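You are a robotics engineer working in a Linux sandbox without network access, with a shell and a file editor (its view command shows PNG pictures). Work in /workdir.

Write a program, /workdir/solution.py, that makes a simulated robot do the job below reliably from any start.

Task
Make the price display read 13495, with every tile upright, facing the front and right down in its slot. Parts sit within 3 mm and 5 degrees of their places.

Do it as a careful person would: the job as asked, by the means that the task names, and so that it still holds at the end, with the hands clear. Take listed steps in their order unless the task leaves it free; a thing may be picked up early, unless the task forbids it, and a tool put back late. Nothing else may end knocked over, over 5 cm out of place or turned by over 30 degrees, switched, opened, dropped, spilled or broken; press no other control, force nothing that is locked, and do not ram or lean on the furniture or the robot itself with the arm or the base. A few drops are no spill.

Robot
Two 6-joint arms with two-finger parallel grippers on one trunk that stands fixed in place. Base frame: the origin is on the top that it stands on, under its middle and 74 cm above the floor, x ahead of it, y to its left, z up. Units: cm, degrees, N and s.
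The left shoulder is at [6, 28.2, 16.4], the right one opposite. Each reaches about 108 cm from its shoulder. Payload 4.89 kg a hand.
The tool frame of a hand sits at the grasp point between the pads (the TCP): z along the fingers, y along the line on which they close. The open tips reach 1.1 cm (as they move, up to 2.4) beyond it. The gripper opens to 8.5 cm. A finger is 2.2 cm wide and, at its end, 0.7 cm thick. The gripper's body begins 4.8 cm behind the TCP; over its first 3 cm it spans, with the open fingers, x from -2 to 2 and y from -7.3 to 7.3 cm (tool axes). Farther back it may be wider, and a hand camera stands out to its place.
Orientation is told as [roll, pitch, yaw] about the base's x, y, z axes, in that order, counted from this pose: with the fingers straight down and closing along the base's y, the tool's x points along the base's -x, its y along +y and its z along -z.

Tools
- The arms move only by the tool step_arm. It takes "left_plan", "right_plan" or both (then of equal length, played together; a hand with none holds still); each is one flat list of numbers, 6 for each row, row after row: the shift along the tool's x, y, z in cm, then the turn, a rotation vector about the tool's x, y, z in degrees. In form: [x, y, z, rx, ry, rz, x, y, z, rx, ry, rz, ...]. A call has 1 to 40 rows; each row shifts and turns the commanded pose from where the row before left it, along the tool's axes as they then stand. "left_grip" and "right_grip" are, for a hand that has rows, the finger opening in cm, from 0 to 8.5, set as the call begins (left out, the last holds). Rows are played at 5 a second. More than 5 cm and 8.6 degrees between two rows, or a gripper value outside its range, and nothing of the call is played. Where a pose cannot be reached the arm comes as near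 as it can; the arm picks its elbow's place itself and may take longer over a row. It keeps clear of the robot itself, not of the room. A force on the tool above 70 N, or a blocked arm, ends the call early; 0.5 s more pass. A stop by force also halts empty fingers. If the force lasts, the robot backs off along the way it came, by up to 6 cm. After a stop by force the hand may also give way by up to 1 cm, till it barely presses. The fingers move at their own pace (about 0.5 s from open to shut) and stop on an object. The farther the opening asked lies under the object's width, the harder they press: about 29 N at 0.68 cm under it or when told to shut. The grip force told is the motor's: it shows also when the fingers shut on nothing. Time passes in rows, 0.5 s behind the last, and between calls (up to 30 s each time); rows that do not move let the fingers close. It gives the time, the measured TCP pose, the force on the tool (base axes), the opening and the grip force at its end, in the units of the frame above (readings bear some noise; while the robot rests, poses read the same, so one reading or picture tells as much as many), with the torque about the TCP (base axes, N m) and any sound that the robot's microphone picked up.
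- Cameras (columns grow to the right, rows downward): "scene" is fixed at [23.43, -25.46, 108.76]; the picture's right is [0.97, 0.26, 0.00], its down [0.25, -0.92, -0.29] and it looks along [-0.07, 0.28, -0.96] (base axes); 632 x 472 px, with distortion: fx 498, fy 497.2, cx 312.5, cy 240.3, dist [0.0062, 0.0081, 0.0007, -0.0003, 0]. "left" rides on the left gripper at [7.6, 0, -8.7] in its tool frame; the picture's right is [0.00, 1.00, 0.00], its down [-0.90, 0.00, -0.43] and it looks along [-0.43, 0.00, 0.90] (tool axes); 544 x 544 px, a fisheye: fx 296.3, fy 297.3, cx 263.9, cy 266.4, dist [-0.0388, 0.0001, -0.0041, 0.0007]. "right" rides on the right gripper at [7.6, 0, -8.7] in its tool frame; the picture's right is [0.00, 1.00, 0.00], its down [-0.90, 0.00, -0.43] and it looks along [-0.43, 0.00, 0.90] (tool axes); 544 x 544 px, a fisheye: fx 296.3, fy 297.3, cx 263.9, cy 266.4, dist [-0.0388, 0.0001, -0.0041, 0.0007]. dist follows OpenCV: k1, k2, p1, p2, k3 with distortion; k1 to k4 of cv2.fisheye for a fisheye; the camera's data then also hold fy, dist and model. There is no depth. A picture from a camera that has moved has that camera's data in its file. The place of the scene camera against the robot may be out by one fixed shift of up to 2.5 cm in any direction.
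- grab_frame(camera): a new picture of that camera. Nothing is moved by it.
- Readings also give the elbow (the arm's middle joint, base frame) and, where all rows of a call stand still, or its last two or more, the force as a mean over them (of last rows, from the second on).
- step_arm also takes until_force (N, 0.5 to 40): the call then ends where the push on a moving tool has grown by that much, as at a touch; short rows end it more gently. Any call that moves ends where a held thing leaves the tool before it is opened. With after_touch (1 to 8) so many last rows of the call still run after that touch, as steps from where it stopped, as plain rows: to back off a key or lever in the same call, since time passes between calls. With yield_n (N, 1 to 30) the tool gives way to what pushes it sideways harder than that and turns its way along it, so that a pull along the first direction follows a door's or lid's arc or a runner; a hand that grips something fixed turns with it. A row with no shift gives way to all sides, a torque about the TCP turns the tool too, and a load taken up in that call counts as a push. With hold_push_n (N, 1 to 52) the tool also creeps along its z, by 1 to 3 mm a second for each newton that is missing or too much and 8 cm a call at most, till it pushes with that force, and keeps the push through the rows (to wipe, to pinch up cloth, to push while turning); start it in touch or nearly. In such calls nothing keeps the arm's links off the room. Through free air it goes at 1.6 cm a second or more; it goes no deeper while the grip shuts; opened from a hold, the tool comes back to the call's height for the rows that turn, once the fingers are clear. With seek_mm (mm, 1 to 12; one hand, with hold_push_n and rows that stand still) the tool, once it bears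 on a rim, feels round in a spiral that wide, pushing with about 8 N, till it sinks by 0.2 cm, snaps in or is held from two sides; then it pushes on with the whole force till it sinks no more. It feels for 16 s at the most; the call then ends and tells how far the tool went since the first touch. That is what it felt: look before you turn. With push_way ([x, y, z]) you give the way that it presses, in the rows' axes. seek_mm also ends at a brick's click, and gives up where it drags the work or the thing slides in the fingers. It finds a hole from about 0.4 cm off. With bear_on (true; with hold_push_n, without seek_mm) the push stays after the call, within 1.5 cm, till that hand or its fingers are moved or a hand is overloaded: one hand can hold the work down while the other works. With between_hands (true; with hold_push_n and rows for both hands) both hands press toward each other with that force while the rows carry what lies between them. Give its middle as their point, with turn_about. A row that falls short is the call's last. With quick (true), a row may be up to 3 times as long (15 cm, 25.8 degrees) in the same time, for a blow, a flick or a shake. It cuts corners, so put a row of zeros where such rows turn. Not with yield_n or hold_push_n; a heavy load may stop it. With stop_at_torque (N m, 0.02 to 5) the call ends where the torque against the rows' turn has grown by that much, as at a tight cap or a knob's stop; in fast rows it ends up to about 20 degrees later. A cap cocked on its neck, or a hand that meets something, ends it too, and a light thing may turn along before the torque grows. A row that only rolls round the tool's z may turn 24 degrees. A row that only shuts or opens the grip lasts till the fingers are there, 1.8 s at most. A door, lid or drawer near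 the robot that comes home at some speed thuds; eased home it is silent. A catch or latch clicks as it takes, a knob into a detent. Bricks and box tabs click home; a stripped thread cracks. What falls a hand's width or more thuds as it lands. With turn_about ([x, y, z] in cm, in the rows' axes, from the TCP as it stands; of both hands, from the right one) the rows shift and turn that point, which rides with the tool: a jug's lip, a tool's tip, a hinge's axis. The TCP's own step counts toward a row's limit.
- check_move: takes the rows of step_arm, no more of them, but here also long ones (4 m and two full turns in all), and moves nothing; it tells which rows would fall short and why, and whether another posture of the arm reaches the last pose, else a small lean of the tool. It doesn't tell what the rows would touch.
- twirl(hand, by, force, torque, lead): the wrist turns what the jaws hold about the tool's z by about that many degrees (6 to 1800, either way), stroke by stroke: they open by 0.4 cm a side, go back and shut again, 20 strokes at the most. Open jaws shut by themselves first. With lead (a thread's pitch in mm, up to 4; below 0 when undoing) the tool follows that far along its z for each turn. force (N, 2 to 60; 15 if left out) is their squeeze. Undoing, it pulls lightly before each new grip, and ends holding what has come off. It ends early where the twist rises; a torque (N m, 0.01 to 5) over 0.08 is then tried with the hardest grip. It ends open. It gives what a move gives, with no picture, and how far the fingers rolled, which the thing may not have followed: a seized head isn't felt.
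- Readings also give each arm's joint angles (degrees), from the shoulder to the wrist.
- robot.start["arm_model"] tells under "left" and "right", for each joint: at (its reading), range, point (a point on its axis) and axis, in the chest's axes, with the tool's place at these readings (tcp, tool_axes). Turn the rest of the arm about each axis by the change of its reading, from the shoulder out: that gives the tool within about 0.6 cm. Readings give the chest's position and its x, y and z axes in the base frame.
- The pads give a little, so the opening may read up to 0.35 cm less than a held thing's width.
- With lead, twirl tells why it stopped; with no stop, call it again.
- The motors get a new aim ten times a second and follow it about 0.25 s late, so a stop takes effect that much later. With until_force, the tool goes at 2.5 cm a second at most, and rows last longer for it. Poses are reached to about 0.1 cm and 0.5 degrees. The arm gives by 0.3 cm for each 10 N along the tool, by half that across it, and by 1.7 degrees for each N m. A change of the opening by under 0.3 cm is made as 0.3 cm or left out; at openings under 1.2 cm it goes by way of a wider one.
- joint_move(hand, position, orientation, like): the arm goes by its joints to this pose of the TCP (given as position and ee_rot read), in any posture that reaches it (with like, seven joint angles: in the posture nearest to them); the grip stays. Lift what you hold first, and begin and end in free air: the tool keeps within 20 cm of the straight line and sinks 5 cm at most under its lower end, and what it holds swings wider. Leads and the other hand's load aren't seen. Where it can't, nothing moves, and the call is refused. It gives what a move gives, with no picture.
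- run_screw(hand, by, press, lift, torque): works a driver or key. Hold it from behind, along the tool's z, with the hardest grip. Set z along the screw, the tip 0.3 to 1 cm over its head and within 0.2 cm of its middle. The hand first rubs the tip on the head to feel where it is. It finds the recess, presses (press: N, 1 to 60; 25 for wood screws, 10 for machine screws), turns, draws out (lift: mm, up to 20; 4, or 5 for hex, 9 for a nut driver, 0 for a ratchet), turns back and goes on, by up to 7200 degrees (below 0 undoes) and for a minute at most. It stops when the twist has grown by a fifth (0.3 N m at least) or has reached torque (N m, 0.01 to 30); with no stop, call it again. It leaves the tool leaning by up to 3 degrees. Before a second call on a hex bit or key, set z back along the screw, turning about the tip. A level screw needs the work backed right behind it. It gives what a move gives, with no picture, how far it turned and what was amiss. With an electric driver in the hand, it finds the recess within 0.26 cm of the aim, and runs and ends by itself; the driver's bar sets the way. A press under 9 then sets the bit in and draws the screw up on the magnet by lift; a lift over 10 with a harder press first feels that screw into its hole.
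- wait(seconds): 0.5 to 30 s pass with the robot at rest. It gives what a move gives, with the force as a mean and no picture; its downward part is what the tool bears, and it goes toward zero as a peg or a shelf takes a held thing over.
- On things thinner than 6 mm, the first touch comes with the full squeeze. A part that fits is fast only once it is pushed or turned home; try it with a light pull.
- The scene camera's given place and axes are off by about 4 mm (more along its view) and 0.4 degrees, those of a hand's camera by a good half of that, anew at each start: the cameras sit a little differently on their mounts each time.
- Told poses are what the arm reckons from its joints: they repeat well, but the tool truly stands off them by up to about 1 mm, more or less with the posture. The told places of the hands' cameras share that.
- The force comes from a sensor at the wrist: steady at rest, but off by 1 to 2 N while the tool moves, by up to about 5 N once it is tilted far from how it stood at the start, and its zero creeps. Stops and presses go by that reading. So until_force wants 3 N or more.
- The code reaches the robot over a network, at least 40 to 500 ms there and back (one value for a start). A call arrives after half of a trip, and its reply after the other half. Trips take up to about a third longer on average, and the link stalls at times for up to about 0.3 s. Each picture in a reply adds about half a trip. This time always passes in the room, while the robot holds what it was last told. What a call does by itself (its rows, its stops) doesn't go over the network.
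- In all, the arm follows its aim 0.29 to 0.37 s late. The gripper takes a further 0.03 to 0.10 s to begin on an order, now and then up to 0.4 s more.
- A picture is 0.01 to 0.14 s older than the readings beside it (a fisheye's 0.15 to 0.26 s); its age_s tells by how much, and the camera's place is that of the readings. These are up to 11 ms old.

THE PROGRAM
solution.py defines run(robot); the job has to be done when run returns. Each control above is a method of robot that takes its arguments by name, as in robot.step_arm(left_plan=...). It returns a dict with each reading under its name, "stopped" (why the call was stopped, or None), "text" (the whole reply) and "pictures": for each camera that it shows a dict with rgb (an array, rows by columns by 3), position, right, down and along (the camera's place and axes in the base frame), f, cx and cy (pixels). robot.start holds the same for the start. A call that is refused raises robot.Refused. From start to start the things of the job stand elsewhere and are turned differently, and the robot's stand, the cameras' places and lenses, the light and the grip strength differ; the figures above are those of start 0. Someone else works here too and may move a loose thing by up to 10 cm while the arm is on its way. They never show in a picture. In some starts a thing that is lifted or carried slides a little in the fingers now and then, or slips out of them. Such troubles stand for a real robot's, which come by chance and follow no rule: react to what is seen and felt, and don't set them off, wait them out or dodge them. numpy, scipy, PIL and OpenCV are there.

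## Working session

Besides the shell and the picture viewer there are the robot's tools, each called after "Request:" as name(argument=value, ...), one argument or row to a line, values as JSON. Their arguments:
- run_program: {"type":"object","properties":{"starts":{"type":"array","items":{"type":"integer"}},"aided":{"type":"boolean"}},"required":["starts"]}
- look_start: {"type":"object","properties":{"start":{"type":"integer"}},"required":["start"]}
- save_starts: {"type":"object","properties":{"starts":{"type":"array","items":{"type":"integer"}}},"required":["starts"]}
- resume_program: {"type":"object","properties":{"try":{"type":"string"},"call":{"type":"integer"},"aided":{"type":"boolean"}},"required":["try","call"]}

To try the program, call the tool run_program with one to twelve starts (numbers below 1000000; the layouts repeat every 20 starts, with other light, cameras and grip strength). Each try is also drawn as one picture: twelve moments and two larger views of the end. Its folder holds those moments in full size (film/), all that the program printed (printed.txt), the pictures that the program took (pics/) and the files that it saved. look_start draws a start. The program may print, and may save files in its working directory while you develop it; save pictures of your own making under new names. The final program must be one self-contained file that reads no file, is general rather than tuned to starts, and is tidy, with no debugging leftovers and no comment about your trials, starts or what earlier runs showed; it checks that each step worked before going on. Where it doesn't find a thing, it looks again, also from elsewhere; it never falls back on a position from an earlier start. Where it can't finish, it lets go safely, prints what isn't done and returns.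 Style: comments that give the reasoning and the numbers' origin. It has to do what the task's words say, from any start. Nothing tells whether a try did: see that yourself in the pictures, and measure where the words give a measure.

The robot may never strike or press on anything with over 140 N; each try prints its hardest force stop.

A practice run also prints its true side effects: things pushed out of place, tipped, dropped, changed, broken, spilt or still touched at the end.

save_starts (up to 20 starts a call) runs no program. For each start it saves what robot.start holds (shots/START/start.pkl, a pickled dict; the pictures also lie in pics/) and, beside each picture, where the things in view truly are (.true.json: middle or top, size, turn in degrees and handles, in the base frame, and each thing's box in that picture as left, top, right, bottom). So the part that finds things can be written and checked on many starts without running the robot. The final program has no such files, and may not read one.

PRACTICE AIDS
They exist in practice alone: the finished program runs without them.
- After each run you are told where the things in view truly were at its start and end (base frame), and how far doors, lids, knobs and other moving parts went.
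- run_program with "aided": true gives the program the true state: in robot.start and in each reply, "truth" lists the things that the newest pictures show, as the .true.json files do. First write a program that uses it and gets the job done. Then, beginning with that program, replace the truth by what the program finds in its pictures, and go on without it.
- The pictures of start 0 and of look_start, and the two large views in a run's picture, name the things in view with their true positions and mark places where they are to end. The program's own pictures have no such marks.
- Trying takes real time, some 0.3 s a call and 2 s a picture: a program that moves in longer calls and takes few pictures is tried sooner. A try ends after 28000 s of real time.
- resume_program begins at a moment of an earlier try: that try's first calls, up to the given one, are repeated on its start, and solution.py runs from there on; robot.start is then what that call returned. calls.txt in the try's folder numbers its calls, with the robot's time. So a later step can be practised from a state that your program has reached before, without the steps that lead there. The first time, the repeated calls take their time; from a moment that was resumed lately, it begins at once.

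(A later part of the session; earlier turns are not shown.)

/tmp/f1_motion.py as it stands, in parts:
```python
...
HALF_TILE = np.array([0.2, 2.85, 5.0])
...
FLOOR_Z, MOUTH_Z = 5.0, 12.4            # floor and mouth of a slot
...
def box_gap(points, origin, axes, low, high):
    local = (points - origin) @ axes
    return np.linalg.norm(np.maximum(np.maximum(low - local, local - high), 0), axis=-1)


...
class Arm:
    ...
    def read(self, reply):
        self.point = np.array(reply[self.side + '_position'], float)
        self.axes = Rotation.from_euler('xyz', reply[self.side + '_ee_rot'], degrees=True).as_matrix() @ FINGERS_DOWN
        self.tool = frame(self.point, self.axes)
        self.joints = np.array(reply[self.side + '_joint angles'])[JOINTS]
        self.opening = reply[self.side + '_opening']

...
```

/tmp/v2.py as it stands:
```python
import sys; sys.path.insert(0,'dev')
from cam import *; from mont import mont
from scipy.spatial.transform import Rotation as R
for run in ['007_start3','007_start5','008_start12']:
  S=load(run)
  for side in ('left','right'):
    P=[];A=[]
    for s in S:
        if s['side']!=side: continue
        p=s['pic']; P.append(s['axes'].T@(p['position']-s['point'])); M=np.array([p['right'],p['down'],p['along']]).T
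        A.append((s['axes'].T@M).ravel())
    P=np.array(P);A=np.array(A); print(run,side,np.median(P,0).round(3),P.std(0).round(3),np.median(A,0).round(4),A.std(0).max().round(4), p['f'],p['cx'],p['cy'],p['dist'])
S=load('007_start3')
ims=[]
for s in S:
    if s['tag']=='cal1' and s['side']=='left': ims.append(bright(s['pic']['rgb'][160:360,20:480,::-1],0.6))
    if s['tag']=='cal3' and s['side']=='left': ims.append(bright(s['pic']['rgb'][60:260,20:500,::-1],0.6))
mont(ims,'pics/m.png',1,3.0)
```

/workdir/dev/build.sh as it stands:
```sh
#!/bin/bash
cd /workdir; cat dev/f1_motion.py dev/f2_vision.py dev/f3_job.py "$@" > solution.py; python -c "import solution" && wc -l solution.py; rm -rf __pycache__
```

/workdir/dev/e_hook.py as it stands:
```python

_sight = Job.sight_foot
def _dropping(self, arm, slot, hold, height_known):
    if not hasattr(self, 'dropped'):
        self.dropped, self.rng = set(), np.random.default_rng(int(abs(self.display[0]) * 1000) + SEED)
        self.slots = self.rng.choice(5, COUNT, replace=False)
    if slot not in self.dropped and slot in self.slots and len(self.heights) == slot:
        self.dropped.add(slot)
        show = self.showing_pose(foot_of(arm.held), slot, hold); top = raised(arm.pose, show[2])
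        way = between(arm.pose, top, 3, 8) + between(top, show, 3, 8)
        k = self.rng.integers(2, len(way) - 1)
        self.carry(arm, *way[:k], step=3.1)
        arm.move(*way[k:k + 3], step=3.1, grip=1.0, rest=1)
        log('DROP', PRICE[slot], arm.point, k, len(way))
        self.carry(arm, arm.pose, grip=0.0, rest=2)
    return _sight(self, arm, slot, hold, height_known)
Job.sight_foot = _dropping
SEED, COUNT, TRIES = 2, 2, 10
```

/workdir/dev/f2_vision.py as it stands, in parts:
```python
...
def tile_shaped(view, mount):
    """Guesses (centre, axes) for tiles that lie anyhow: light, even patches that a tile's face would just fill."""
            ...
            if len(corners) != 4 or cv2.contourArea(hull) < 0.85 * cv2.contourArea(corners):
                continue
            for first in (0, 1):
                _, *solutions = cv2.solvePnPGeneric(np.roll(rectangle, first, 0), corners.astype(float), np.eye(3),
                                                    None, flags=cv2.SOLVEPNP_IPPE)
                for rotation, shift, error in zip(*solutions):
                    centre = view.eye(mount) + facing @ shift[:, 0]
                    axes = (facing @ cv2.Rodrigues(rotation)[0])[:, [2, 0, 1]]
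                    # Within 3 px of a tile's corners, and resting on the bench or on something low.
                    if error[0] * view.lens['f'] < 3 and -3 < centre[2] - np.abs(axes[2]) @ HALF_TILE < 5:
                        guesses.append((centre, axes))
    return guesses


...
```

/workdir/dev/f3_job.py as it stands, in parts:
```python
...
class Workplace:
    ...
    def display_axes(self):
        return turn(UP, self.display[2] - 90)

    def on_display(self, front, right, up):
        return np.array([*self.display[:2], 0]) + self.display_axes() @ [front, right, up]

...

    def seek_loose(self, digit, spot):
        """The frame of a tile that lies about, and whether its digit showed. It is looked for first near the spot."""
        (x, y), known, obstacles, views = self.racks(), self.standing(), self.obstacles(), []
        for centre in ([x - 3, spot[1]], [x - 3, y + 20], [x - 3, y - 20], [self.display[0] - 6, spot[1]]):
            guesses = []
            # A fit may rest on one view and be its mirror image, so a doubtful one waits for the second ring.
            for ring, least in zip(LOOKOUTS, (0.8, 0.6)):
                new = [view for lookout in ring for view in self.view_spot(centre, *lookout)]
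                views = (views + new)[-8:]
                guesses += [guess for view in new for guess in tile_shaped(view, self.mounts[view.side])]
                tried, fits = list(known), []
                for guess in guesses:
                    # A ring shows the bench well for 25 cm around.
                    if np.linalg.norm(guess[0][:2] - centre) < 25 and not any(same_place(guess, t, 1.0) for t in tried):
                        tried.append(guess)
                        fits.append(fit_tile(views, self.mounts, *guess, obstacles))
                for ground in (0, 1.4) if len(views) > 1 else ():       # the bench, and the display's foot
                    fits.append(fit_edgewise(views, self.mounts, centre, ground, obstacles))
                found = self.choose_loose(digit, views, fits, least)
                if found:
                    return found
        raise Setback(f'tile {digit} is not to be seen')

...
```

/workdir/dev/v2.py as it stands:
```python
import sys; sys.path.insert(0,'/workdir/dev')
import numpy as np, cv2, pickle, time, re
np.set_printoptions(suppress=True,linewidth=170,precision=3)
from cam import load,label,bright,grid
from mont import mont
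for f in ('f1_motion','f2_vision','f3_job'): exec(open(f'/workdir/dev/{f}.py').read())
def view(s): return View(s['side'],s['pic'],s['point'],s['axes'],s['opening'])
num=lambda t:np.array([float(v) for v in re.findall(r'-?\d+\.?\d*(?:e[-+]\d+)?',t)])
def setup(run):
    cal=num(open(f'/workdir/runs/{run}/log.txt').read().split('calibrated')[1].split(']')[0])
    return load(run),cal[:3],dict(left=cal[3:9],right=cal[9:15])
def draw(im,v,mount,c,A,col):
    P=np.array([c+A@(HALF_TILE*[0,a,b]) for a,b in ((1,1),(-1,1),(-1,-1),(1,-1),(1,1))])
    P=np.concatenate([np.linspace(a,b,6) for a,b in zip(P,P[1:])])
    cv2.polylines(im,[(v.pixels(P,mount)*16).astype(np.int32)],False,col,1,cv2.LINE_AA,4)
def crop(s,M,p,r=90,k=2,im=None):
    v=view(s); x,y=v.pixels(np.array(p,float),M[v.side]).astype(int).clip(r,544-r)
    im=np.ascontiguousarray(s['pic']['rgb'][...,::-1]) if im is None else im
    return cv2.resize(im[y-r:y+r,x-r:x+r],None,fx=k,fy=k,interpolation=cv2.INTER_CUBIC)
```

View /workdir/pics/m.png

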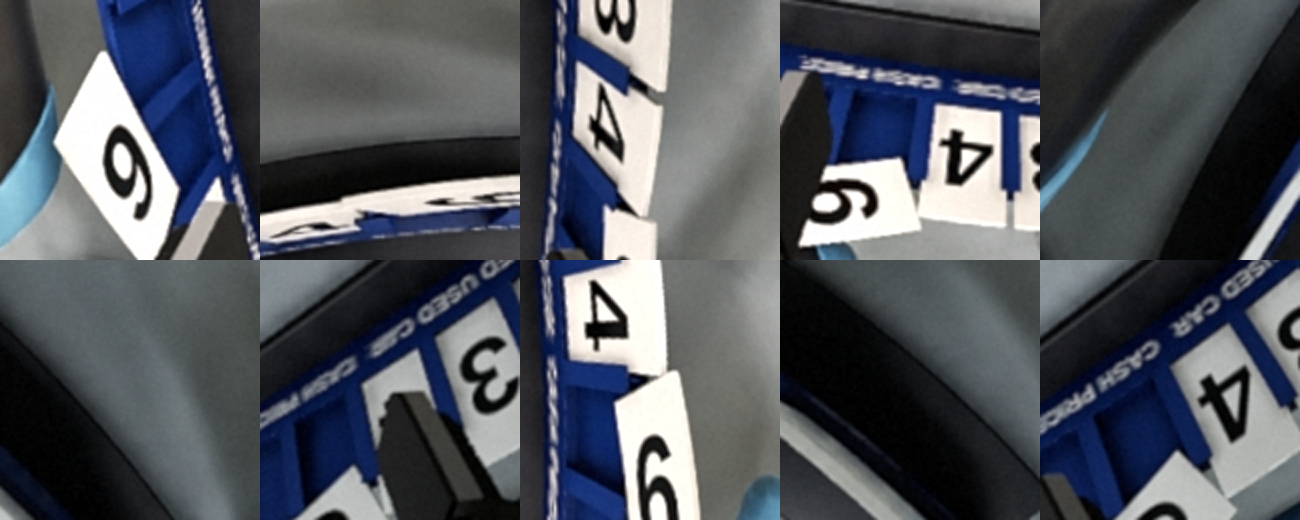

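```bash
cd /workdir; python - <<'EOF'
def edit(p,*pairs):
    s=open(p).read()
    for a,b in pairs:
        assert s.count(a)==1,a
        s=s.replace(a,b)
    open(p,'w').write(s)
edit('dev/f2_vision.py',('''                    # Within 3 px of a tile's corners, and resting on the bench or on something low.
                    if error[0] * view.lens['f'] < 3 and -3 < centre[2] - np.abs(axes[2]) @ HALF_TILE < 5:
''','''                    if error[0] * view.lens['f'] < 3:       # px, at the corners
'''))
edit('dev/f3_job.py',('''                guesses += [guess for view in new for guess in tile_shaped(view, self.mounts[view.side])]
''','''                guesses += [guess for view in new for guess in tile_shaped(view, self.mounts[view.side])
                            if self.could_rest(*guess)]
'''),('''    def seek_loose(self, digit, spot):
''','''    def could_rest(self, centre, axes):
        """Whether a tile there is on the bench, on something low or on the display, give or take a guess's 3 cm."""
        on_top = box_gap(centre, self.on_display(0, 0, MOUTH_Z), self.display_axes(), [0, -19.2, 0], [0, 19.2, 6]) < 3
        return on_top or -3 < centre[2] - np.abs(axes[2]) @ HALF_TILE < 5

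    def seek_loose(self, digit, spot):
'''))
EOF
awk 'length>120' dev/f*.py; cat dev/t_seek.py; sed -n 305,311p runs/023_start64/log.txt | cut -c1-120; cd dev; python mkresume2.py 023_start64 308 9; cd ..; dev/build.sh dev/trace.py dev/e_resume.py
```

```text
import os
from v2 import *
from multiprocessing import Pool
E=pickle.load(open('/workdir/dev/episodes%s.pkl'%os.environ.get('E',''),'rb'))
def one(i):
    run,st,shots,loose=E[i]
    j=Job.__new__(Job); j.__dict__.update(st)
    V=[view(s) for s in shots]; spot=np.mean([v.point[:2] for v in V[:4]],0); it=iter(V); n=[0]
    for d,t in list(loose.items()):
        if d not in PRICE: j.racked.add(d); del loose[d]
    def vs(*a):
        n[0]+=1
        if n[0]>8: raise Setback('no')
        return [v for v in [next(it,None)] if v]
    j.view_spot=vs; d=list(loose)[-1]; t0=time.time()
    try: tile,read=j.seek_loose(d,spot)
    except Setback: return f'{i} {run} NOT SEEN {len(V)}',None
    err=min((tile[:3,3]-t['centre'] for t in loose.values()),key=np.linalg.norm)
    return f'{i} {run} {n[0]}/{len(V)} read {read} err {err.round(1)} {time.time()-t0:.1f}s'+(' BAD' if np.linalg.norm(err)>.5 else ''),tile
if __name__=='__main__':
    R=Pool(2).map(one,[i for i in range(len(E)) if E[i][2]])
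    for r in R: print(r[0])
    pickle.dump([r[1] for r in R],open('/workdir/dev/found%s.pkl'%os.environ.get('E',''),'wb'))
move left insert [ 16.48  21.22  15.25  94.89 -15.     0.  ] -> [16.52 21.21 21.64] [0.1, -15.1, 94.8] F [-0.3, 1.1, 0.7
move left let_go [ 16.48  21.22  21.65  94.89 -15.     0.  ] -> [16.52 21.22 21.63] [0.1, -15.1, 94.8] F [-0.8, 1.3, 0.0
move left let_go [ 16.48  21.22  22.    94.89 -15.     0.  ] -> [16.42 21.23 21.98] [0.1, -15.1, 94.8] F [0.0, 1.0, -0.7
lowered
move left face_display [  36.9    14.78   24.   -165.11  -40.      0.  ] -> [36.9  14.77 24.02] [0.1, -39.9, -165.3] F [
refit [0.01 0.01 0.04] [16.98 13.09 94.93] share 0.76
heights {0: -0.02, 1: -0.01, 2: 0.02}
023_start64 call 269
1510 solution.py
```

Request:
resume_program(
  try="023_start64",
  call=269,
)

```text
start 64: the program ran to its end; ended at 723 s after 75 calls; force stops 0; side effects: none; picture: runs/025_start64/film.png
truly, at the start (base frame, cm): price display middle [16.9, 13.1, 6.2], turned 95.0 degrees; digit one tile middle [33.8, 24.8, 5.8], turned 90.0 degrees; digit three tile middle [34.2, 47.3, 5.8], turned 90.0 degrees; digit four tile middle [34.2, -2.2, 5.8], turned 90.0 degrees; digit nine tile middle [34.2, -17.2, 5.8], turned 90.0 degrees; digit five tile middle [33.8, 39.8, 5.8], turned 90.0 degrees; digit seven tile middle [33.8, 5.3, 5.8], turned 90.0 degrees; digit two tile middle [34.2, -9.7, 5.8], turned 90.0 degrees; digit eight tile middle [33.8, 32.3, 5.8], turned 90.0 degrees
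truly, at the end (base frame, cm): price display middle [16.9, 13.1, 6.2], turned 95.0 degrees; digit one tile middle [18.0, 3.1, 10.0], turned 95.0 degrees; digit three tile middle [17.4, 9.4, 10.0], turned 95.0 degrees; digit four tile middle [17.0, 15.7, 10.0], turned 95.0 degrees; digit nine tile middle [16.4, 22.0, 10.0], turned 95.0 degrees; digit five tile middle [33.8, 39.8, 5.8], turned 90.0 degrees; digit seven tile middle [33.8, 5.3, 5.8], turned 90.0 degrees; digit eight tile middle [33.8, 32.3, 5.8], turned 90.0 degrees; digit two tile middle [34.2, -9.7, 5.8], turned 90.0 degrees
Done
```

```bash
cd /workdir/dev; (timeout 280 python t_seek.py | grep -c -v "BAD\|NOT"; timeout 280 env E=2 python t_seek.py) 2>&1 | tail -30
```

```text
44
0 020_start48 4/4 read True err [-0.1  0.1 -0.2] 7.0s
1 020_start49 4/4 read True err [-0.   0.  -0.1] 8.3s
2 020_start49 4/4 read True err [-0. -0.  0.] 8.1s
3 020_start49 4/3 read False err [ 0. -0.  0.] 4.8s
4 020_start49 4/4 read False err [0. 0. 0.] 7.0s
5 020_start49 4/4 read False err [ 0.1 -0.   0. ] 7.8s
6 020_start50 8/8 read True err [ 0.   0.1 -0. ] 24.6s
7 020_start50 4/4 read False err [-0.  -0.  -0.1] 5.5s
8 020_start51 4/4 read True err [-0.   0.  -0.1] 6.8s
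9 020_start52 4/4 read True err [ 0.1 -0.   0.1] 6.0s
10 020_start52 4/4 read True err [0.1 0.  0. ] 7.3s
11 020_start53 4/4 read True err [-0.1  0.1  0. ] 7.5s
12 020_start53 NOT SEEN 8
13 020_start55 4/4 read True err [-0.1  0.1  0.1] 4.4s
14 020_start55 4/4 read True err [ 0.   0.1 -0.1] 8.1s
```

```bash
cd /workdir; sed -i 's/k = self.rng.integers(2, len(way) - 1)/k = self.rng.integers(min(2, len(way) - 2), len(way) - 1) if len(way) > 2 else 1/; s/^SEED, COUNT, TRIES = .*/SEED, COUNT = 3, 2/' dev/e_hook.py; dev/build.sh dev/trace.py dev/e_hook.py
```

```text
1514 solution.py
```

Request:
run_program(
  starts=[68,69,70,71,72,73,74,75],
  aided=true,
)

```text
start 68: the program ran to its end; ended at 566 s after 228 calls; force stops 0; side effects: none; picture: runs/026_start68/film.png
truly, at the start (base frame, cm): price display middle [21.7, 9.0, 6.2], turned 90.0 degrees; digit one tile middle [33.8, 14.7, 5.8], turned 90.0 degrees; digit three tile middle [34.2, 37.2, 5.8], turned 90.0 degrees; digit four tile middle [34.2, -12.3, 5.8], turned 90.0 degrees; digit nine tile middle [34.2, -27.3, 5.8], turned 90.0 degrees; digit five tile middle [33.8, 29.7, 5.8], turned 90.0 degrees; digit seven tile middle [33.8, -4.7, 5.8], turned 90.0 degrees; digit two tile middle [34.2, -19.8, 5.8], turned 90.0 degrees; digit eight tile middle [33.8, 22.2, 5.8], turned 90.0 degrees
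truly, at the end (base frame, cm): price display middle [21.7, 9.0, 6.2], turned 90.0 degrees; digit one tile middle [22.0, -1.0, 10.0], turned 90.0 degrees; digit three tile middle [22.0, 5.2, 10.0], turned 90.0 degrees; digit four tile middle [22.0, 11.6, 10.0], turned 90.0 degrees; digit nine tile middle [21.9, 17.9, 10.0], turned 90.0 degrees; digit five tile middle [21.9, 24.2, 10.0], turned 90.0 degrees
Setback: the tile slipped out of the fingers
Setback: tile 3 does not stand in its rack
Setback: the tile slipped out of the fingers
Setback: tile 5 does not stand in its rack
Done.

start 69: the program ran to its end; ended at 828 s after 272 calls; force stops 0; side effects: none; picture: runs/026_start69/film.png
truly, at the start (base frame, cm): price display middle [15.3, 7.1, 6.2], turned 94.0 degrees; digit one tile middle [28.8, 19.8, 5.8], turned 90.0 degrees; digit three tile middle [29.2, 42.3, 5.8], turned 90.0 degrees; digit four tile middle [29.2, -7.2, 5.8], turned 90.0 degrees; digit nine tile middle [29.2, -22.2, 5.8], turned 90.0 degrees; digit five tile middle [28.8, 34.8, 5.8], turned 90.0 degrees; digit eight tile middle [28.8, 27.3, 5.8], turned 90.0 degrees; digit seven tile middle [28.8, 0.3, 5.8], turned 90.0 degrees; digit two tile middle [29.2, -14.7, 5.8], turned 90.0 degrees
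truly, at the end (base frame, cm): price display middle [15.3, 7.1, 6.2], turned 94.0 degrees; digit one tile middle [16.3, -3.0, 10.0], turned 94.0 degrees; digit three tile middle [15.8, 3.4, 10.0], turned 94.0 degrees; digit four tile middle [15.4, 9.6, 10.0], turned 94.0 degrees; digit nine tile middle [14.9, 15.9, 10.0], turned 94.0 degrees; digit five tile middle [14.4, 22.3, 10.0], turned 94.0 degrees
Setback: the tile slipped out of the fingers
Setback: the tile slipped out of the fingers
Setback: tile 4 does not stand in its rack
Setback: the fingers had no room beside tile 4
Setback: the fingers had no room beside tile 4
Done.

start 70: the program ran to its end; ended at 589 s after 220 calls; force stops 0; side effects: none; picture: runs/026_start70/film.png
truly, at the start (base frame, cm): price display middle [17.2, 8.1, 6.2], turned 96.0 degrees; digit one tile middle [28.8, 19.7, 5.8], turned 90.0 degrees; digit three tile middle [29.2, 42.2, 5.8], turned 90.0 degrees; digit four tile middle [29.2, -7.3, 5.8], turned 90.0 degrees; digit nine tile middle [29.2, -22.3, 5.8], turned 90.0 degrees; digit five tile middle [28.8, 34.7, 5.8], turned 90.0 degrees; digit eight tile middle [28.8, 27.2, 5.8], turned 90.0 degrees; digit two tile middle [29.2, -14.8, 5.8], turned 90.0 degrees; digit seven tile middle [28.8, 0.3, 5.8], turned 90.0 degrees
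truly, at the end (base frame, cm): price display middle [17.2, 8.1, 6.2], turned 96.0 degrees; digit one tile middle [18.4, -1.8, 10.0], turned 96.0 degrees; digit three tile middle [17.8, 4.4, 10.0], turned 96.0 degrees; digit four tile middle [17.2, 10.8, 10.0], turned 96.0 degrees; digit nine tile middle [16.5, 17.0, 10.0], turned 96.0 degrees; digit five tile middle [15.9, 23.3, 10.0], turned 96.0 degrees
Setback: the tile slipped out of the fingers
Setback: tile 9 does not stand in its rack
Setback: the tile slipped out of the fingers
Setback: tile 5 does not stand in its rack
Done.

start 71: the program ran to its end; ended at 723 s after 259 calls; force stops 0; side effects: none; picture: runs/026_start71/film.png
truly, at the start (base frame, cm): price display middle [22.1, 16.6, 6.2], turned 93.0 degrees; digit one tile middle [38.8, 24.7, 5.8], turned 90.0 degrees; digit three tile middle [39.2, 47.2, 5.8], turned 90.0 degrees; digit four tile middle [39.2, -2.3, 5.8], turned 90.0 degrees; digit nine tile middle [39.2, -17.3, 5.8], turned 90.0 degrees; digit five tile middle [38.8, 39.7, 5.8], turned 90.0 degrees; digit seven tile middle [38.8, 5.3, 5.8], turned 90.0 degrees; digit two tile middle [39.2, -9.8, 5.8], turned 90.0 degrees; digit eight tile middle [38.8, 32.2, 5.8], turned 90.0 degrees
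truly, at the end (base frame, cm): price display middle [22.1, 16.6, 6.2], turned 93.0 degrees; digit one tile middle [22.9, 6.6, 10.0], turned 93.0 degrees; digit three tile middle [22.6, 12.8, 10.0], turned 93.0 degrees; digit four tile middle [22.1, 19.2, 10.0], turned 93.0 degrees; digit nine tile middle [21.8, 25.5, 10.0], turned 93.0 degrees; digit five tile middle [21.4, 31.8, 10.0], turned 93.0 degrees
Setback: the tile slipped out of the fingers
Setback: tile 1 does not stand in its rack
Setback: the tile slipped out of the fingers
Setback: the fingers had no room beside tile 1
Setback: the tile slipped out of the fingers
Setback: the tile slipped out of the fingers
Setback: tile 9 does not stand in its rack
Done.

start 72: the program ran to its end; ended at 500 s after 205 calls; force stops 0; side effects: none; picture: runs/026_start72/film.png
truly, at the start (base frame, cm): price display middle [26.2, 7.1, 6.2], turned 75.0 degrees; digit one tile middle [43.8, 14.7, 5.8], turned 90.0 degrees; digit three tile middle [44.2, 37.2, 5.8], turned 90.0 degrees; digit four tile middle [44.2, -12.3, 5.8], turned 90.0 degrees; digit nine tile middle [44.2, -27.3, 5.8], turned 90.0 degrees; digit five tile middle [43.8, 29.7, 5.8], turned 90.0 degrees; digit eight tile middle [43.8, 22.2, 5.8], turned 90.0 degrees; digit two tile middle [44.2, -19.8, 5.8], turned 90.0 degrees; digit seven tile middle [43.8, -4.7, 5.8], turned 90.0 degrees
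truly, at the end (base frame, cm): price display middle [26.2, 7.1, 6.2], turned 75.0 degrees; digit one tile middle [23.9, -2.6, 10.0], turned 75.0 degrees; digit three tile middle [25.5, 3.5, 10.0], turned 75.0 degrees; digit four tile middle [27.2, 9.6, 10.0], turned 75.0 degrees; digit nine tile middle [28.8, 15.7, 10.0], turned 75.0 degrees; digit five tile middle [30.4, 21.8, 10.0], turned 75.0 degrees
Setback: the tile slipped out of the fingers
Setback: tile 1 does not stand in its rack
Setback: the tile slipped out of the fingers
Setback: tile 9 does not stand in its rack
Done.

start 73: the program ran to its end; ended at 612 s after 260 calls; force stops 1, the hardest at 70 N; side effects: none; picture: runs/026_start73/film.png
truly, at the start (base frame, cm): price display middle [13.2, -3.4, 6.2], turned 88.0 degrees; digit one tile middle [23.8, 9.7, 5.8], turned 90.0 degrees; digit three tile middle [24.2, 32.2, 5.8], turned 90.0 degrees; digit four tile middle [24.2, -17.3, 5.8], turned 90.0 degrees; digit nine tile middle [24.2, -32.3, 5.8], turned 90.0 degrees; digit five tile middle [23.8, 24.7, 5.8], turned 90.0 degrees; digit two tile middle [24.2, -24.8, 5.8], turned 90.0 degrees; digit seven tile middle [23.8, -9.7, 5.8], turned 90.0 degrees; digit eight tile middle [23.8, 17.2, 5.8], turned 90.0 degrees
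truly, at the end (base frame, cm): price display middle [13.2, -3.4, 6.2], turned 88.0 degrees; digit one tile middle [13.0, -13.5, 10.0], turned 88.0 degrees; digit three tile middle [13.3, -7.2, 10.0], turned 88.0 degrees; digit four tile middle [13.5, -0.9, 10.0], turned 88.0 degrees; digit nine tile middle [13.8, 5.4, 10.0], turned 88.0 degrees; digit five tile middle [14.1, 11.8, 10.0], turned 88.0 degrees
Setback: the tile slipped out of the fingers
Setback: tile 1 does not stand in its rack
Setback: the tile slipped out of the fingers
Setback: tile 5 does not stand in its rack
Done.

start 74: the program ran to its end; ended at 526 s after 207 calls; force stops 0; side effects: none; picture: runs/026_start74/film.png
truly, at the start (base frame, cm): price display middle [19.7, 5.7, 6.2], turned 88.0 degrees; digit one tile middle [33.8, 19.7, 5.8], turned 90.0 degrees; digit three tile middle [34.2, 42.2, 5.8], turned 90.0 degrees; digit four tile middle [34.2, -7.3, 5.8], turned 90.0 degrees; digit nine tile middle [34.2, -22.3, 5.8], turned 90.0 degrees; digit five tile middle [33.8, 34.7, 5.8], turned 90.0 degrees; digit seven tile middle [33.8, 0.3, 5.8], turned 90.0 degrees; digit two tile middle [34.2, -14.8, 5.8], turned 90.0 degrees; digit eight tile middle [33.8, 27.2, 5.8], turned 90.0 degrees
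truly, at the end (base frame, cm): price display middle [19.7, 5.7, 6.2], turned 88.0 degrees; digit one tile middle [19.6, -4.3, 10.0], turned 88.0 degrees; digit three tile middle [19.8, 2.0, 10.0], turned 88.0 degrees; digit four tile middle [19.9, 8.3, 10.0], turned 88.0 degrees; digit nine tile middle [20.2, 14.6, 10.0], turned 88.0 degrees; digit five tile middle [20.4, 20.9, 10.0], turned 88.0 degrees
Setback: the tile slipped out of the fingers
Setback: tile 1 does not stand in its rack
Setback: the tile slipped out of the fingers
Setback: tile 5 does not stand in its rack
Done.

start 75: the program ran to its end; ended at 777 s after 314 calls; force stops 0; side effects: none; picture: runs/026_start75/film.png
truly, at the start (base frame, cm): price display middle [22.5, 6.3, 6.2], turned 83.0 degrees; digit one tile middle [33.8, 14.7, 5.8], turned 90.0 degrees; digit three tile middle [34.2, 37.2, 5.8], turned 90.0 degrees; digit four tile middle [34.2, -12.3, 5.8], turned 90.0 degrees; digit nine tile middle [34.2, -27.3, 5.8], turned 90.0 degrees; digit five tile middle [33.8, 29.7, 5.8], turned 90.0 degrees; digit seven tile middle [33.8, -4.7, 5.8], turned 90.0 degrees; digit two tile middle [34.2, -19.8, 5.8], turned 90.0 degrees; digit eight tile middle [33.8, 22.2, 5.8], turned 90.0 degrees
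truly, at the end (base frame, cm): price display middle [22.5, 6.3, 6.2], turned 83.0 degrees; digit one tile middle [21.5, -3.7, 10.0], turned 83.0 degrees; digit three tile middle [22.3, 2.6, 10.0], turned 83.0 degrees; digit four tile middle [23.1, 8.8, 10.0], turned 83.0 degrees; digit nine tile middle [23.8, 15.2, 10.0], turned 83.0 degrees; digit five tile middle [24.5, 21.4, 10.0], turned 83.0 degrees
Setback: the tile slipped out of the fingers
Setback: tile 4 does not stand in its rack
Setback: the tile slipped out of the fingers
Setback: tile 5 does not stand in its rack
Done.
```

```bash
cd /workdir; python dev/rsum.py 026; grep -n "stopped" runs/026_start73/log.txt | grep -v " insert " | cut -c1-220; grep -n -i "force\|stop" runs/026_start73/calls.txt | head; grep -n MISS runs/026_start73/log.txt | cut -c1-200
```

```text
68 Done. cal 0.85 min 0.68 | ok 
  L54 drop 3: s@58 F4(N z2.7 tilt60 roll0) P5.7 pass pass B ok ok ok s@203 F4(5 z2.5 tilt81 roll1) P5.7 pass ok
69 Done. cal 0.77 min 0.61 | s@34 ok ok 
  L90 drop 4: s@94 F4(4 z1.1 tilt88 roll15) DRAG !fingers had no room beside t@120! F21(4 z0.2 tilt90 roll0) DRAG !fingers had no room beside t@488! ok ok F15(4 z0.2 tilt90 roll0) P5.7 pass ok
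70 Done. cal 0.9 min 0.67 | ok ok ok 
  L97 drop 9: s@101 F4(N z2.1 tilt72 roll7) P5.7 pass ok 
  L173 drop 5: s@177 F3(N z0.2 tilt90 roll0) P5.7 pass ok
71 Done. cal 0.88 min 0.68 | s@34 F4(1 z6.9 tilt8 roll9) P0.4 s@64 F4(N z0.2 tilt90 roll0) DRAG !fingers had no room beside t@86! ok ok s@144 s@158 F4(9 z1.1 tilt80 roll5) P5.7 pass ok ok F4(N z0.2 tilt90 roll0) P5.7 pass ok
72 Done. cal 0.74 min 0.58 | L33 drop 1: s@37 F4(1 z1.0 tilt85 roll10) P5.7 pass ok ok ok 
  L144 drop 9: s@148 F4(9 z1.1 tilt79 roll3) P5.7 pass ok ok
73 Done. cal 0.79 min 0.54 | L33 drop 1: s@37 F4(1 z2.3 tilt82 roll0) P5.7 pass B B B B B B B B B B B B B ok ok ok ok 
  L250 drop 5: s@254 F4(5 z6.7 tilt11 roll12) P0.4 ok
74 Done. cal 0.86 min 0.7 | L33 drop 1: s@37 F4(N z2.2 tilt65 roll0) P5.7 pass ok ok ok ok 
  L182 drop 5: s@186 F4(5 z6.5 tilt11 roll9) P0.4 B ok
75 Done. cal 0.76 min 0.56 | B B B B B B B B B B B B B B NOTIN B ok ok 
  L185 drop 4: s@189 F4(4 z2.3 tilt81 roll1) P5.7 pass ok ok 
  L276 drop 5: s@280 F8(5 z4.2 tilt36 roll0) P5.7 pass pass ok
66:move right close_on [20.23 -0.32  3.05 83.57 -7.43  0.35] -> [20.3  -0.35  3.45] [0.8, -7.2, 83.6] F [0.1, 0.0, 1.0] op 5.68 t 179.0 stopped in row 2 (right hand): the force  
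```

View /workdir/runs/026_start73/film.png

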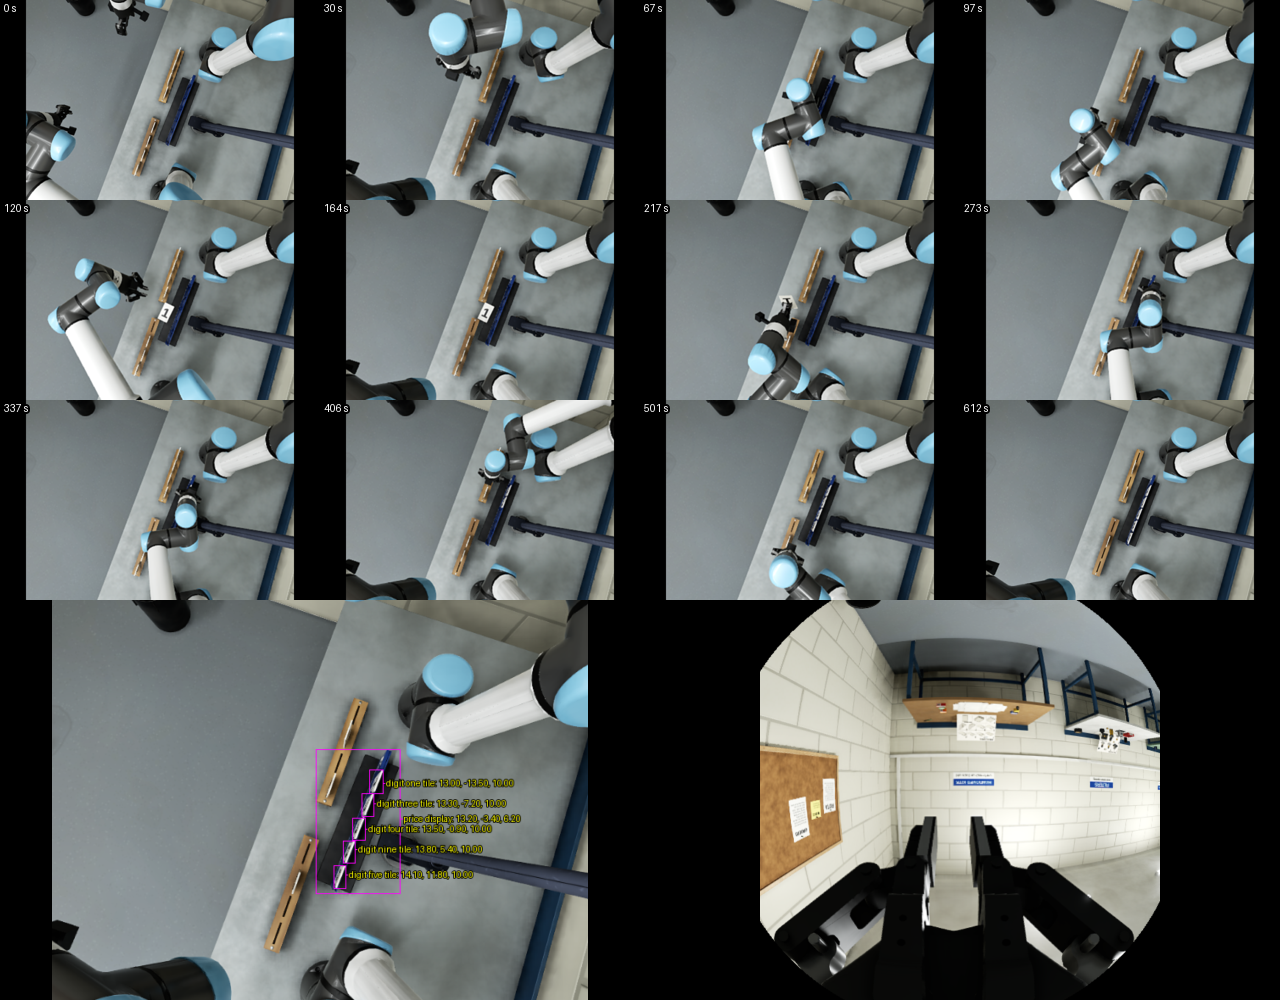

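```bash
cd /workdir; sed -n '59,68p' runs/026_start73/log.txt | cut -c1-210; echo; awk 'NR>68 && NR<180' runs/026_start73/log.txt | grep -v "^meet\|BLOCKED" | grep "stopped\|drop\|refit\|passed\|lowered" | cut -c1-150; echo ======75; sed -n '9,45p' runs/026_start75/log.txt | cut -c1-230;  awk 'NR>45 && NR<150' runs/026_start75/log.txt | grep "stopped\|drop\|refit\|passed\|lowered\|NOT\|seek\|heights" | cut -c1-150
```

```text
read tile 1
found 1 [[0.02, 0.13, 0.99], [-0.99, 0.11, 0.01], [-0.11, -0.99, 0.13], [19.9, -0.07, 2.31]]
move left park [ 56.   24.5  70.    0.  -70.    0. ] -> [55.96 24.41 70.03] [-0.3, -69.8, 0.3] F [0.4, 1.2, 1.4] op 8.51 t 164.2   
=== pickup right [20.2 -0.4  3.8 83.6 -7.4  0.3] 5.7
move right take_fallen [20.15 -1.58 24.   83.57 -7.43  0.35] -> [20.26 -1.57 23.89] [0.2, -7.4, 83.5] F [0.5, 0.1, -0.2] op 6.93 t 170.2   
move right take_fallen [20.18 -1.06  8.8  83.57 -7.43  0.35] -> [20.26 -1.05  8.75] [0.3, -7.3, 83.4] F [0.1, 0.3, 0.5] op 6.93 t 172.9   
move right take_fallen [20.23 -0.32  3.05 83.57 -7.43  0.35] -> [20.29 -0.35  3.14] [0.4, -7.3, 83.5] F [0.2, -0.6, 3.6] op 6.93 t 177.8   
move right close_on [20.23 -0.32  3.05 83.57 -7.43  0.35] -> [20.3  -0.35  3.45] [0.8, -7.2, 83.6] F [0.1, 0.0, 1.0] op 5.68 t 179.0 stopped in row 2 (right hand): the force  
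move right take_fallen [20.23 -0.32  5.55 83.57 -7.43  0.35] -> [20.3  -0.32  5.98] [0.8, -7.2, 83.6] F [0.3, 0.6, -0.9] op 5.68 t 180.9   
move right take_fallen [20.23 -0.32 26.   83.57 -7.43  0.35] -> [20.52 -0.33 26.31] [0.8, -7.2, 83.6] F [0.4, 0.4, -0.9] op 5.68 t 184.0   

passed left [[-0.0, 1.0, -0.0], [0.9, -0.0, -0.5], [-0.5, -0.0, -0.9], [1.4, 0.0, 4.2]]
drop -0.0
refit [0.02 0.15 0.09] [13.18 -3.31 87.75] share 0.6
refit [ 0.   -0.01 -0.15] [13.19 -3.31 87.6 ] share 0.62
move left insert [ 13.01 -12.31  20.28 -92.4  -30.     0.  ] -> [ 13.02 -12.37  20.31] [0.0, -30.3, -92.4] F [-0.4, -1.5, 0.9] op 0.4 t 231.8 stopped 
drop 1.42
refit [0.   0.01 0.14] [13.19 -3.3  87.73] share 0.54
move left insert [ 13.   -13.23  21.53 -92.27 -30.     0.  ] -> [ 12.99 -13.28  21.71] [0.3, -30.1, -92.1] F [-0.5, 0.4, 1.6] op 0.4 t 241.8 stopped i
refit [ 0.02  0.01 -0.06] [13.21 -3.29 87.68] share 0.64
move left insert [ 12.99 -13.42  20.28 -92.32 -30.     0.  ] -> [ 13.   -13.44  21.73] [0.3, -30.1, -92.6] F [-0.2, -0.4, 1.7] op 0.4 t 249.2 stopped 
refit [-0.   -0.03 -0.05] [13.2  -3.32 87.63] share 0.67
move left insert [ 13.   -13.05  20.28 -92.37 -30.     0.  ] -> [ 13.   -13.08  21.73] [-0.3, -30.3, -92.4] F [-0.3, 0.0, 1.7] op 0.4 t 257.0 stopped 
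refit [-0. -0.  0.] [13.2  -3.33 87.63] share 0.65
move left insert [ 13.19 -13.26  20.28 -92.37 -30.     0.  ] -> [ 13.19 -13.26  21.73] [0.2, -30.1, -92.6] F [-0.3, 0.1, 1.5] op 0.4 t 264.4 stopped i
refit [0.01 0.03 0.06] [13.2  -3.29 87.69] share 0.65
move left insert [ 12.8  -13.22  20.28 -92.31 -30.     0.  ] -> [ 12.83 -13.23  21.73] [-0.2, -29.9, -92.3] F [0.0, -0.2, 2.3] op 0.4 t 271.9 stopped 
refit [ 0.    0.03 -0.02] [13.21 -3.26 87.67] share 0.61
move left insert [ 12.99 -13.59  20.28 -92.33 -30.     0.  ] -> [ 12.98 -13.61  21.75] [-0.2, -30.0, -92.3] F [0.0, -0.3, 2.0] op 0.4 t 279.2 stopped 
refit [-0.01 -0.04 -0.06] [13.2  -3.31 87.61] share 0.63
move left insert [ 13.   -12.84  20.28 -92.39 -30.     0.  ] -> [ 13.03 -12.85  21.72] [-0.1, -30.2, -92.1] F [-0.2, -0.1, 1.8] op 0.4 t 287.1 stopped
refit [-0.    0.02 -0.02] [13.2  -3.28 87.59] share 0.6
move left insert [ 13.17 -13.47  20.28 -92.41 -30.     0.  ] -> [ 13.18 -13.46  21.74] [-0.1, -30.2, -92.6] F [-0.3, 0.3, 2.0] op 0.4 t 294.8 stopped 
refit [ 0.   -0.03  0.02] [13.2  -3.31 87.61] share 0.66
move left insert [ 12.8  -12.98  20.28 -92.39 -30.     0.  ] -> [ 12.78 -13.04  21.73] [0.2, -30.1, -92.4] F [-0.3, 0.1, 1.7] op 0.4 t 302.5 stopped i
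refit [ 0.   -0.    0.02] [13.2  -3.31 87.63] share 0.65
move left insert [ 13.2  -13.    20.28 -92.37 -30.     0.  ] -> [ 13.23 -13.04  21.73] [-0.2, -29.9, -92.5] F [-0.4, 0.1, 2.1] op 0.4 t 309.9 stopped 
refit [-0.    0.01  0.01] [13.2  -3.3  87.64] share 0.65
move left insert [ 12.78 -13.47  20.28 -92.36 -30.     0.  ] -> [ 12.79 -13.5   21.73] [-0.1, -30.2, -92.2] F [-0.4, -0.1, 2.1] op 0.4 t 317.4 stopped
refit [ 0.   -0.02  0.03] [13.2  -3.32 87.67] share 0.64
move left insert [ 12.97 -13.95  20.28 -92.33 -30.     0.  ] -> [ 12.95 -13.94  21.73] [-0.1, -30.2, -92.2] F [-0.5, -0.4, 1.7] op 0.4 t 324.9 stopped
refit [ 0.01  0.04 -0.03] [13.21 -3.28 87.65] share 0.63
lowered
refit [-0.08 -0.19  0.08] [13.13 -3.47 87.73] share 0.7
======75
seek 0.69 [22.5  6.5 84. ]
refit [ 0.08 -0.13 -0.82] [22.58  6.37 83.18] share 0.74
move right calibrate [ 30.53   5.42  21.   163.18 -10.     0.  ] -> [30.56  5.36 21.04] [-0.3, -10.0, 163.2] F [0.1, -0.1, -0.5] op 8.53 t 42.6   
move right calibrate [29.02  9.63 21.   83.18  0.    0.  ] -> [29.06  9.66 20.95] [0.0, 0.1, 83.2] F [0.9, 0.6, 0.1] op 8.53 t 46.5   
move right calibrate [30.53  5.42 23.   -6.82  0.    0.  ] -> [30.57  5.4  23.1 ] [0.0, -0.1, -6.7] F [0.0, -0.2, -0.5] op 8.53 t 50.6   
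move right calibrate [ 28.07   1.69  21.   -96.82   0.     0.  ] -> [28.1   1.7  20.96] [0.1, 0.1, -96.6] F [0.2, 1.0, -0.3] op 8.53 t 54.7   
move right park [ 56.  -24.5  70.    0.  -70.    0. ] -> [ 56.02 -24.45  70.07] [0.1, -69.8, -0.2] F [1.4, 1.9, 1.2] op 8.53 t 60.4   
move left calibrate [  30.53    5.42   21.   -172.    -10.      0.  ] -> [30.58  5.53 20.96] [0.0, -9.8, -172.0] F [0.4, 0.1, 0.0] op 8.53 t 67.9   
move left calibrate [ 28.07   1.69  21.   -96.82   0.     0.  ] -> [28.11  1.72 20.94] [0.0, 0.0, -97.0] F [-0.2, 0.7, 0.2] op 8.53 t 71.7   
move left calibrate [30.53  5.42 23.   -6.82  0.    0.  ] -> [30.53  5.45 23.  ] [0.4, -0.2, -6.8] F [-0.4, -0.2, 0.0] op 8.53 t 75.8   
move left calibrate [29.02  9.63 21.   83.18  0.    0.  ] -> [29.01  9.65 20.99] [0.1, 0.1, 83.3] F [-0.1, -0.3, 0.1] op 8.53 t 79.9   
calibrated [22.54  6.27 83.4   0.11 -0.39 -0.06 -0.21 -0.05 -0.54  0.41  0.2  -0.69  0.16  0.06 -0.12] 0.76 12
tiles {7: [33.8, -4.7, 5.8], 2: [34.2, -19.8, 5.8], 9: [34.3, -27.3, 5.8], 4: [34.2, -12.2, 5.8], 8: [33.7, 22.4, 5.8], 3: [33.9, 37.5, 5.8], 5: [33.7, 30.0, 5.8], 1: [33.8, 14.9, 5.8]}
move left face_display [  42.41    3.98   24.   -172.    -40.      0.  ] -> [42.48  3.99 24.01] [0.4, -40.0, -172.2] F [-0.6, 0.1, -0.6] op 8.53 t 90.5   
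refit [-0.09  0.04  0.77] [21.59 -1.13 84.17] share 0.58
heights {}
=== plan 0 left (-180, 0)
move left take_from_rack [ 42.8   14.92  20.   -90.     0.     0.  ] -> [42.89 14.96 19.95] [0.0, 0.1, -90.2] F [0.0, -0.3, 0.1] op 3.05 t 96.5   
inspect 1 0.94 [33.85 14.84  5.8 ] [-0.3 -2.2  0.9]
move left take_from_rack [ 34.01  14.84  16.   -89.1    0.     0.  ] -> [34.01 14.85 15.99] [0.1, 0.1, -89.4] F [0.2, 0.0, 0.1] op 3.05 t 98.4   
move left take_from_rack [ 34.01  14.84   9.9  -89.1    0.     0.  ] -> [33.98 14.84  9.97] [0.0, 0.1, -89.4] F [-0.1, 0.1, 0.3] op 3.05 t 101.8   
move left close_on [ 34.01  14.84   9.9  -89.1    0.     0.  ] -> [33.99 14.84  9.98] [0.2, 0.0, -88.9] F [1.5, 0.3, 0.3] op 0.4 t 103.7   
move left take_from_rack [ 34.01  14.84  12.4  -89.1    0.     0.  ] -> [34.01 14.82 12.45] [0.0, 0.1, -88.9] F [-0.1, 0.1, -0.6] op 0.4 t 105.2   
move left sight_foot [ 23.57 -11.34  27.18 -95.83   0.     0.  ] -> [ 23.55 -11.37  27.27] [0.1, 0.2, -95.6] F [0.2, 0.5, -0.1] op 0.4 t 109.5   
drop 0.62
refit [ 0.1  -0.01 -0.68] [21.69 -1.14 83.5 ] share 0.59
move left insert [ 20.77 -11.06  26.31 -96.5    0.     0.  ] -> [ 20.76 -11.03  26.33] [-0.3, 0.0, -96.5] F [-0.1, 0.1, 0.2] op 0.4 t 111.5   
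move left insert [ 20.77 -11.06  23.41 -96.5    0.     0.  ] -> [ 20.8  -11.06  23.42] [0.2, 0.0, -96.5] F [-0.1, 0.6, 0.0] op 0.4 t 114.0   
refit [ 0.02  0.2  -0.  ] [21.71 -0.94 83.49] share 0.59
move left insert [ 20.78 -10.85  20.05 -96.51   0.     0.  ] -> [ 20.81 -10.86  21.99] [0.2, 0.0, -96.5] F [0.2, 0.3, 1.0] op 0.4 t 117.5 stopped in row 11 (left hand): the force  
BLOCKED
move left insert [ 20.78 -10.85  22.   -96.51   0.     0.  ] -> [ 20.81 -10.86  21.99] [0.2, 0.0, -96.5] F [0.2, -0.1, 0.3] op 0.4 t 119.1   
move left insert [ 20.78 -10.85  23.2  -96.51   0.     0.  ] -> [ 20.8  -10.85  23.17] [0.2, 0.0, -96.5] F [-0.1, -0.1, -0.6] op 0.4 t 120.2   
move left sight_foot [ 23.56 -11.17  27.59 -96.51   0.     0.  ] -> [ 23.57 -11.15  27.57] [-0.3, 0.0, -96.5] F [-0.4, 0.3, -0.3] op 0.4 t 122.1   
drop 0.25
refit [ 0.   -0.    0.04] [21.72 -0.94 83.53] share 0.57
move left insert [ 20.79 -10.92  26.09 -96.47   0.     0.  ] -> [ 20.85 -10.9   26.1 ] [0.1, 0.0, -96.5] F [0.3, -0.1, 0.2] op 0.4 t 124.2   
refit [-0.01  0.11 -0.03] [21.7  -0.83 83.5 ] share 0.56
move left insert [ 20.77 -10.81  20.05 -96.5    0.     0.  ] -> [ 20.75 -10.79  22.  ] [0.1, 0.0, -96.5] F [0.4, 0.3, 1.0] op 0.4 t 129.9 stopped in r
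refit [0.01 0.08 0.03] [21.71 -0.75 83.53] share 0.58
move left insert [ 20.76 -10.93  20.05 -96.47   0.     0.  ] -> [ 20.75 -10.95  22.  ] [-0.3, -0.1, -96.5] F [0.2, 0.0, 1.6] op 0.4 t 137.2 stopped in
refit [0.01 0.1  0.02] [21.73 -0.66 83.55] share 0.6
move left insert [ 20.82 -10.44  20.05 -96.45   0.     0.  ] -> [ 20.86 -10.42  21.97] [0.2, -0.1, -96.5] F [0.1, 0.1, 1.0] op 0.4 t 144.7 stopped in 
refit [ 0.01 -0.14 -0.03] [21.73 -0.8  83.52] share 0.61
move left insert [ 21.   -10.8   20.05 -96.48   0.     0.  ] -> [ 20.97 -10.78  21.99] [-0.1, 0.2, -96.5] F [0.2, 0.0, 0.9] op 0.4 t 152.2 stopped in 
refit [-0.01  0.1  -0.01] [21.73 -0.69 83.51] share 0.58
move left insert [ 20.59 -10.65  20.05 -96.49   0.     0.  ] -> [ 20.65 -10.69  21.98] [-0.1, -0.2, -96.6] F [0.3, 0.0, 0.8] op 0.4 t 159.7 stopped in
refit [-0.    0.05  0.06] [21.72 -0.64 83.57] share 0.56
move left insert [ 20.76 -11.01  20.05 -96.43   0.     0.  ] -> [ 20.77 -11.01  21.97] [0.4, -0.2, -96.5] F [0.1, 0.7, 0.5] op 0.4 t 166.9 stopped in 
refit [ 0.03  0.09 -0.06] [21.76 -0.55 83.51] share 0.61
move left insert [ 20.87 -10.13  20.05 -96.49   0.     0.  ] -> [ 20.84 -10.16  22.01] [-0.1, 0.3, -96.5] F [0.0, 0.0, 0.9] op 0.4 t 174.4 stopped in 
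refit [-0.01  0.   -0.  ] [21.74 -0.55 83.5 ] share 0.58
move left insert [ 20.98 -10.79  20.05 -96.5    0.     0.  ] -> [ 21.05 -10.83  22.  ] [-0.1, -0.2, -96.5] F [0.1, 0.4, 1.1] op 0.4 t 182.0 stopped in
refit [ 0. -0. -0.] [21.75 -0.55 83.5 ] share 0.61
move left insert [ 20.64 -10.25  20.05 -96.5    0.     0.  ] -> [ 20.63 -10.28  21.99] [-0.1, 0.2, -96.5] F [-0.2, 0.0, 0.8] op 0.4 t 189.5 stopped in
refit [-0.04 -0.08  0.08] [21.71 -0.63 83.58] share 0.58
move left insert [ 21.01 -10.38  20.05 -96.42   0.     0.  ] -> [ 21.06 -10.41  21.98] [0.0, -0.3, -96.6] F [0.1, 0.3, 1.0] op 0.4 t 197.0 stopped in 
refit [ 0.06  0.11 -0.09] [21.76 -0.52 83.48] share 0.58
move left insert [ 20.6  -10.72  20.05 -96.52   0.     0.  ] -> [ 20.62 -10.71  22.  ] [0.3, 0.1, -96.2] F [-0.3, 0.3, 1.0] op 0.4 t 204.5 stopped in 
refit [-0.    0.01  0.01] [21.76 -0.51 83.49] share 0.58
move left insert [ 20.75 -11.18  20.05 -96.51   0.     0.  ] -> [ 20.79 -11.24  22.37] [-0.2, 0.1, -96.7] F [0.2, 0.4, 1.2] op 0.4 t 211.4 stopped in 
refit [-0.01  0.    0.01] [21.75 -0.51 83.5 ] share 0.62
move left insert [ 20.9   -9.79  20.05 -96.5    0.     0.  ] -> [20.89 -9.82 22.37] [0.3, 0.1, -96.2] F [0.1, 0.2, 1.0] op 0.4 t 219.2 stopped in row 
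NOT IN
seek 0.62 [22.   6.5 84. ]
refit [ 0.49 -0.05 -0.53] [22.49  6.45 83.47] share 0.77
drop 3.85
refit [0.1  0.1  0.03] [22.6   6.55 83.5 ] share 0.69
refit [-0.01 -0.08 -0.08] [22.58  6.48 83.42] share 0.74
move left insert [ 21.64  -3.45  20.05 -96.58   0.     0.  ] -> [21.62 -3.49 22.54] [0.0, 0.0, -96.6] F [0.2, 0.3, 0.8] op 0.4 t 248.5 stopped in row 
drop 2.97
refit [-0.01  0.02 -0.  ] [22.58  6.5  83.41] share 0.72
refit [-0.   -0.01 -0.01] [22.58  6.49 83.4 ] share 0.75
move left insert [ 21.55  -4.09  15.05 -96.6    0.     0.  ] -> [21.58 -4.1  20.06] [0.0, -0.2, -96.6] F [0.2, 0.5, -0.5] op 0.4 t 264.4 stopped in ro
```

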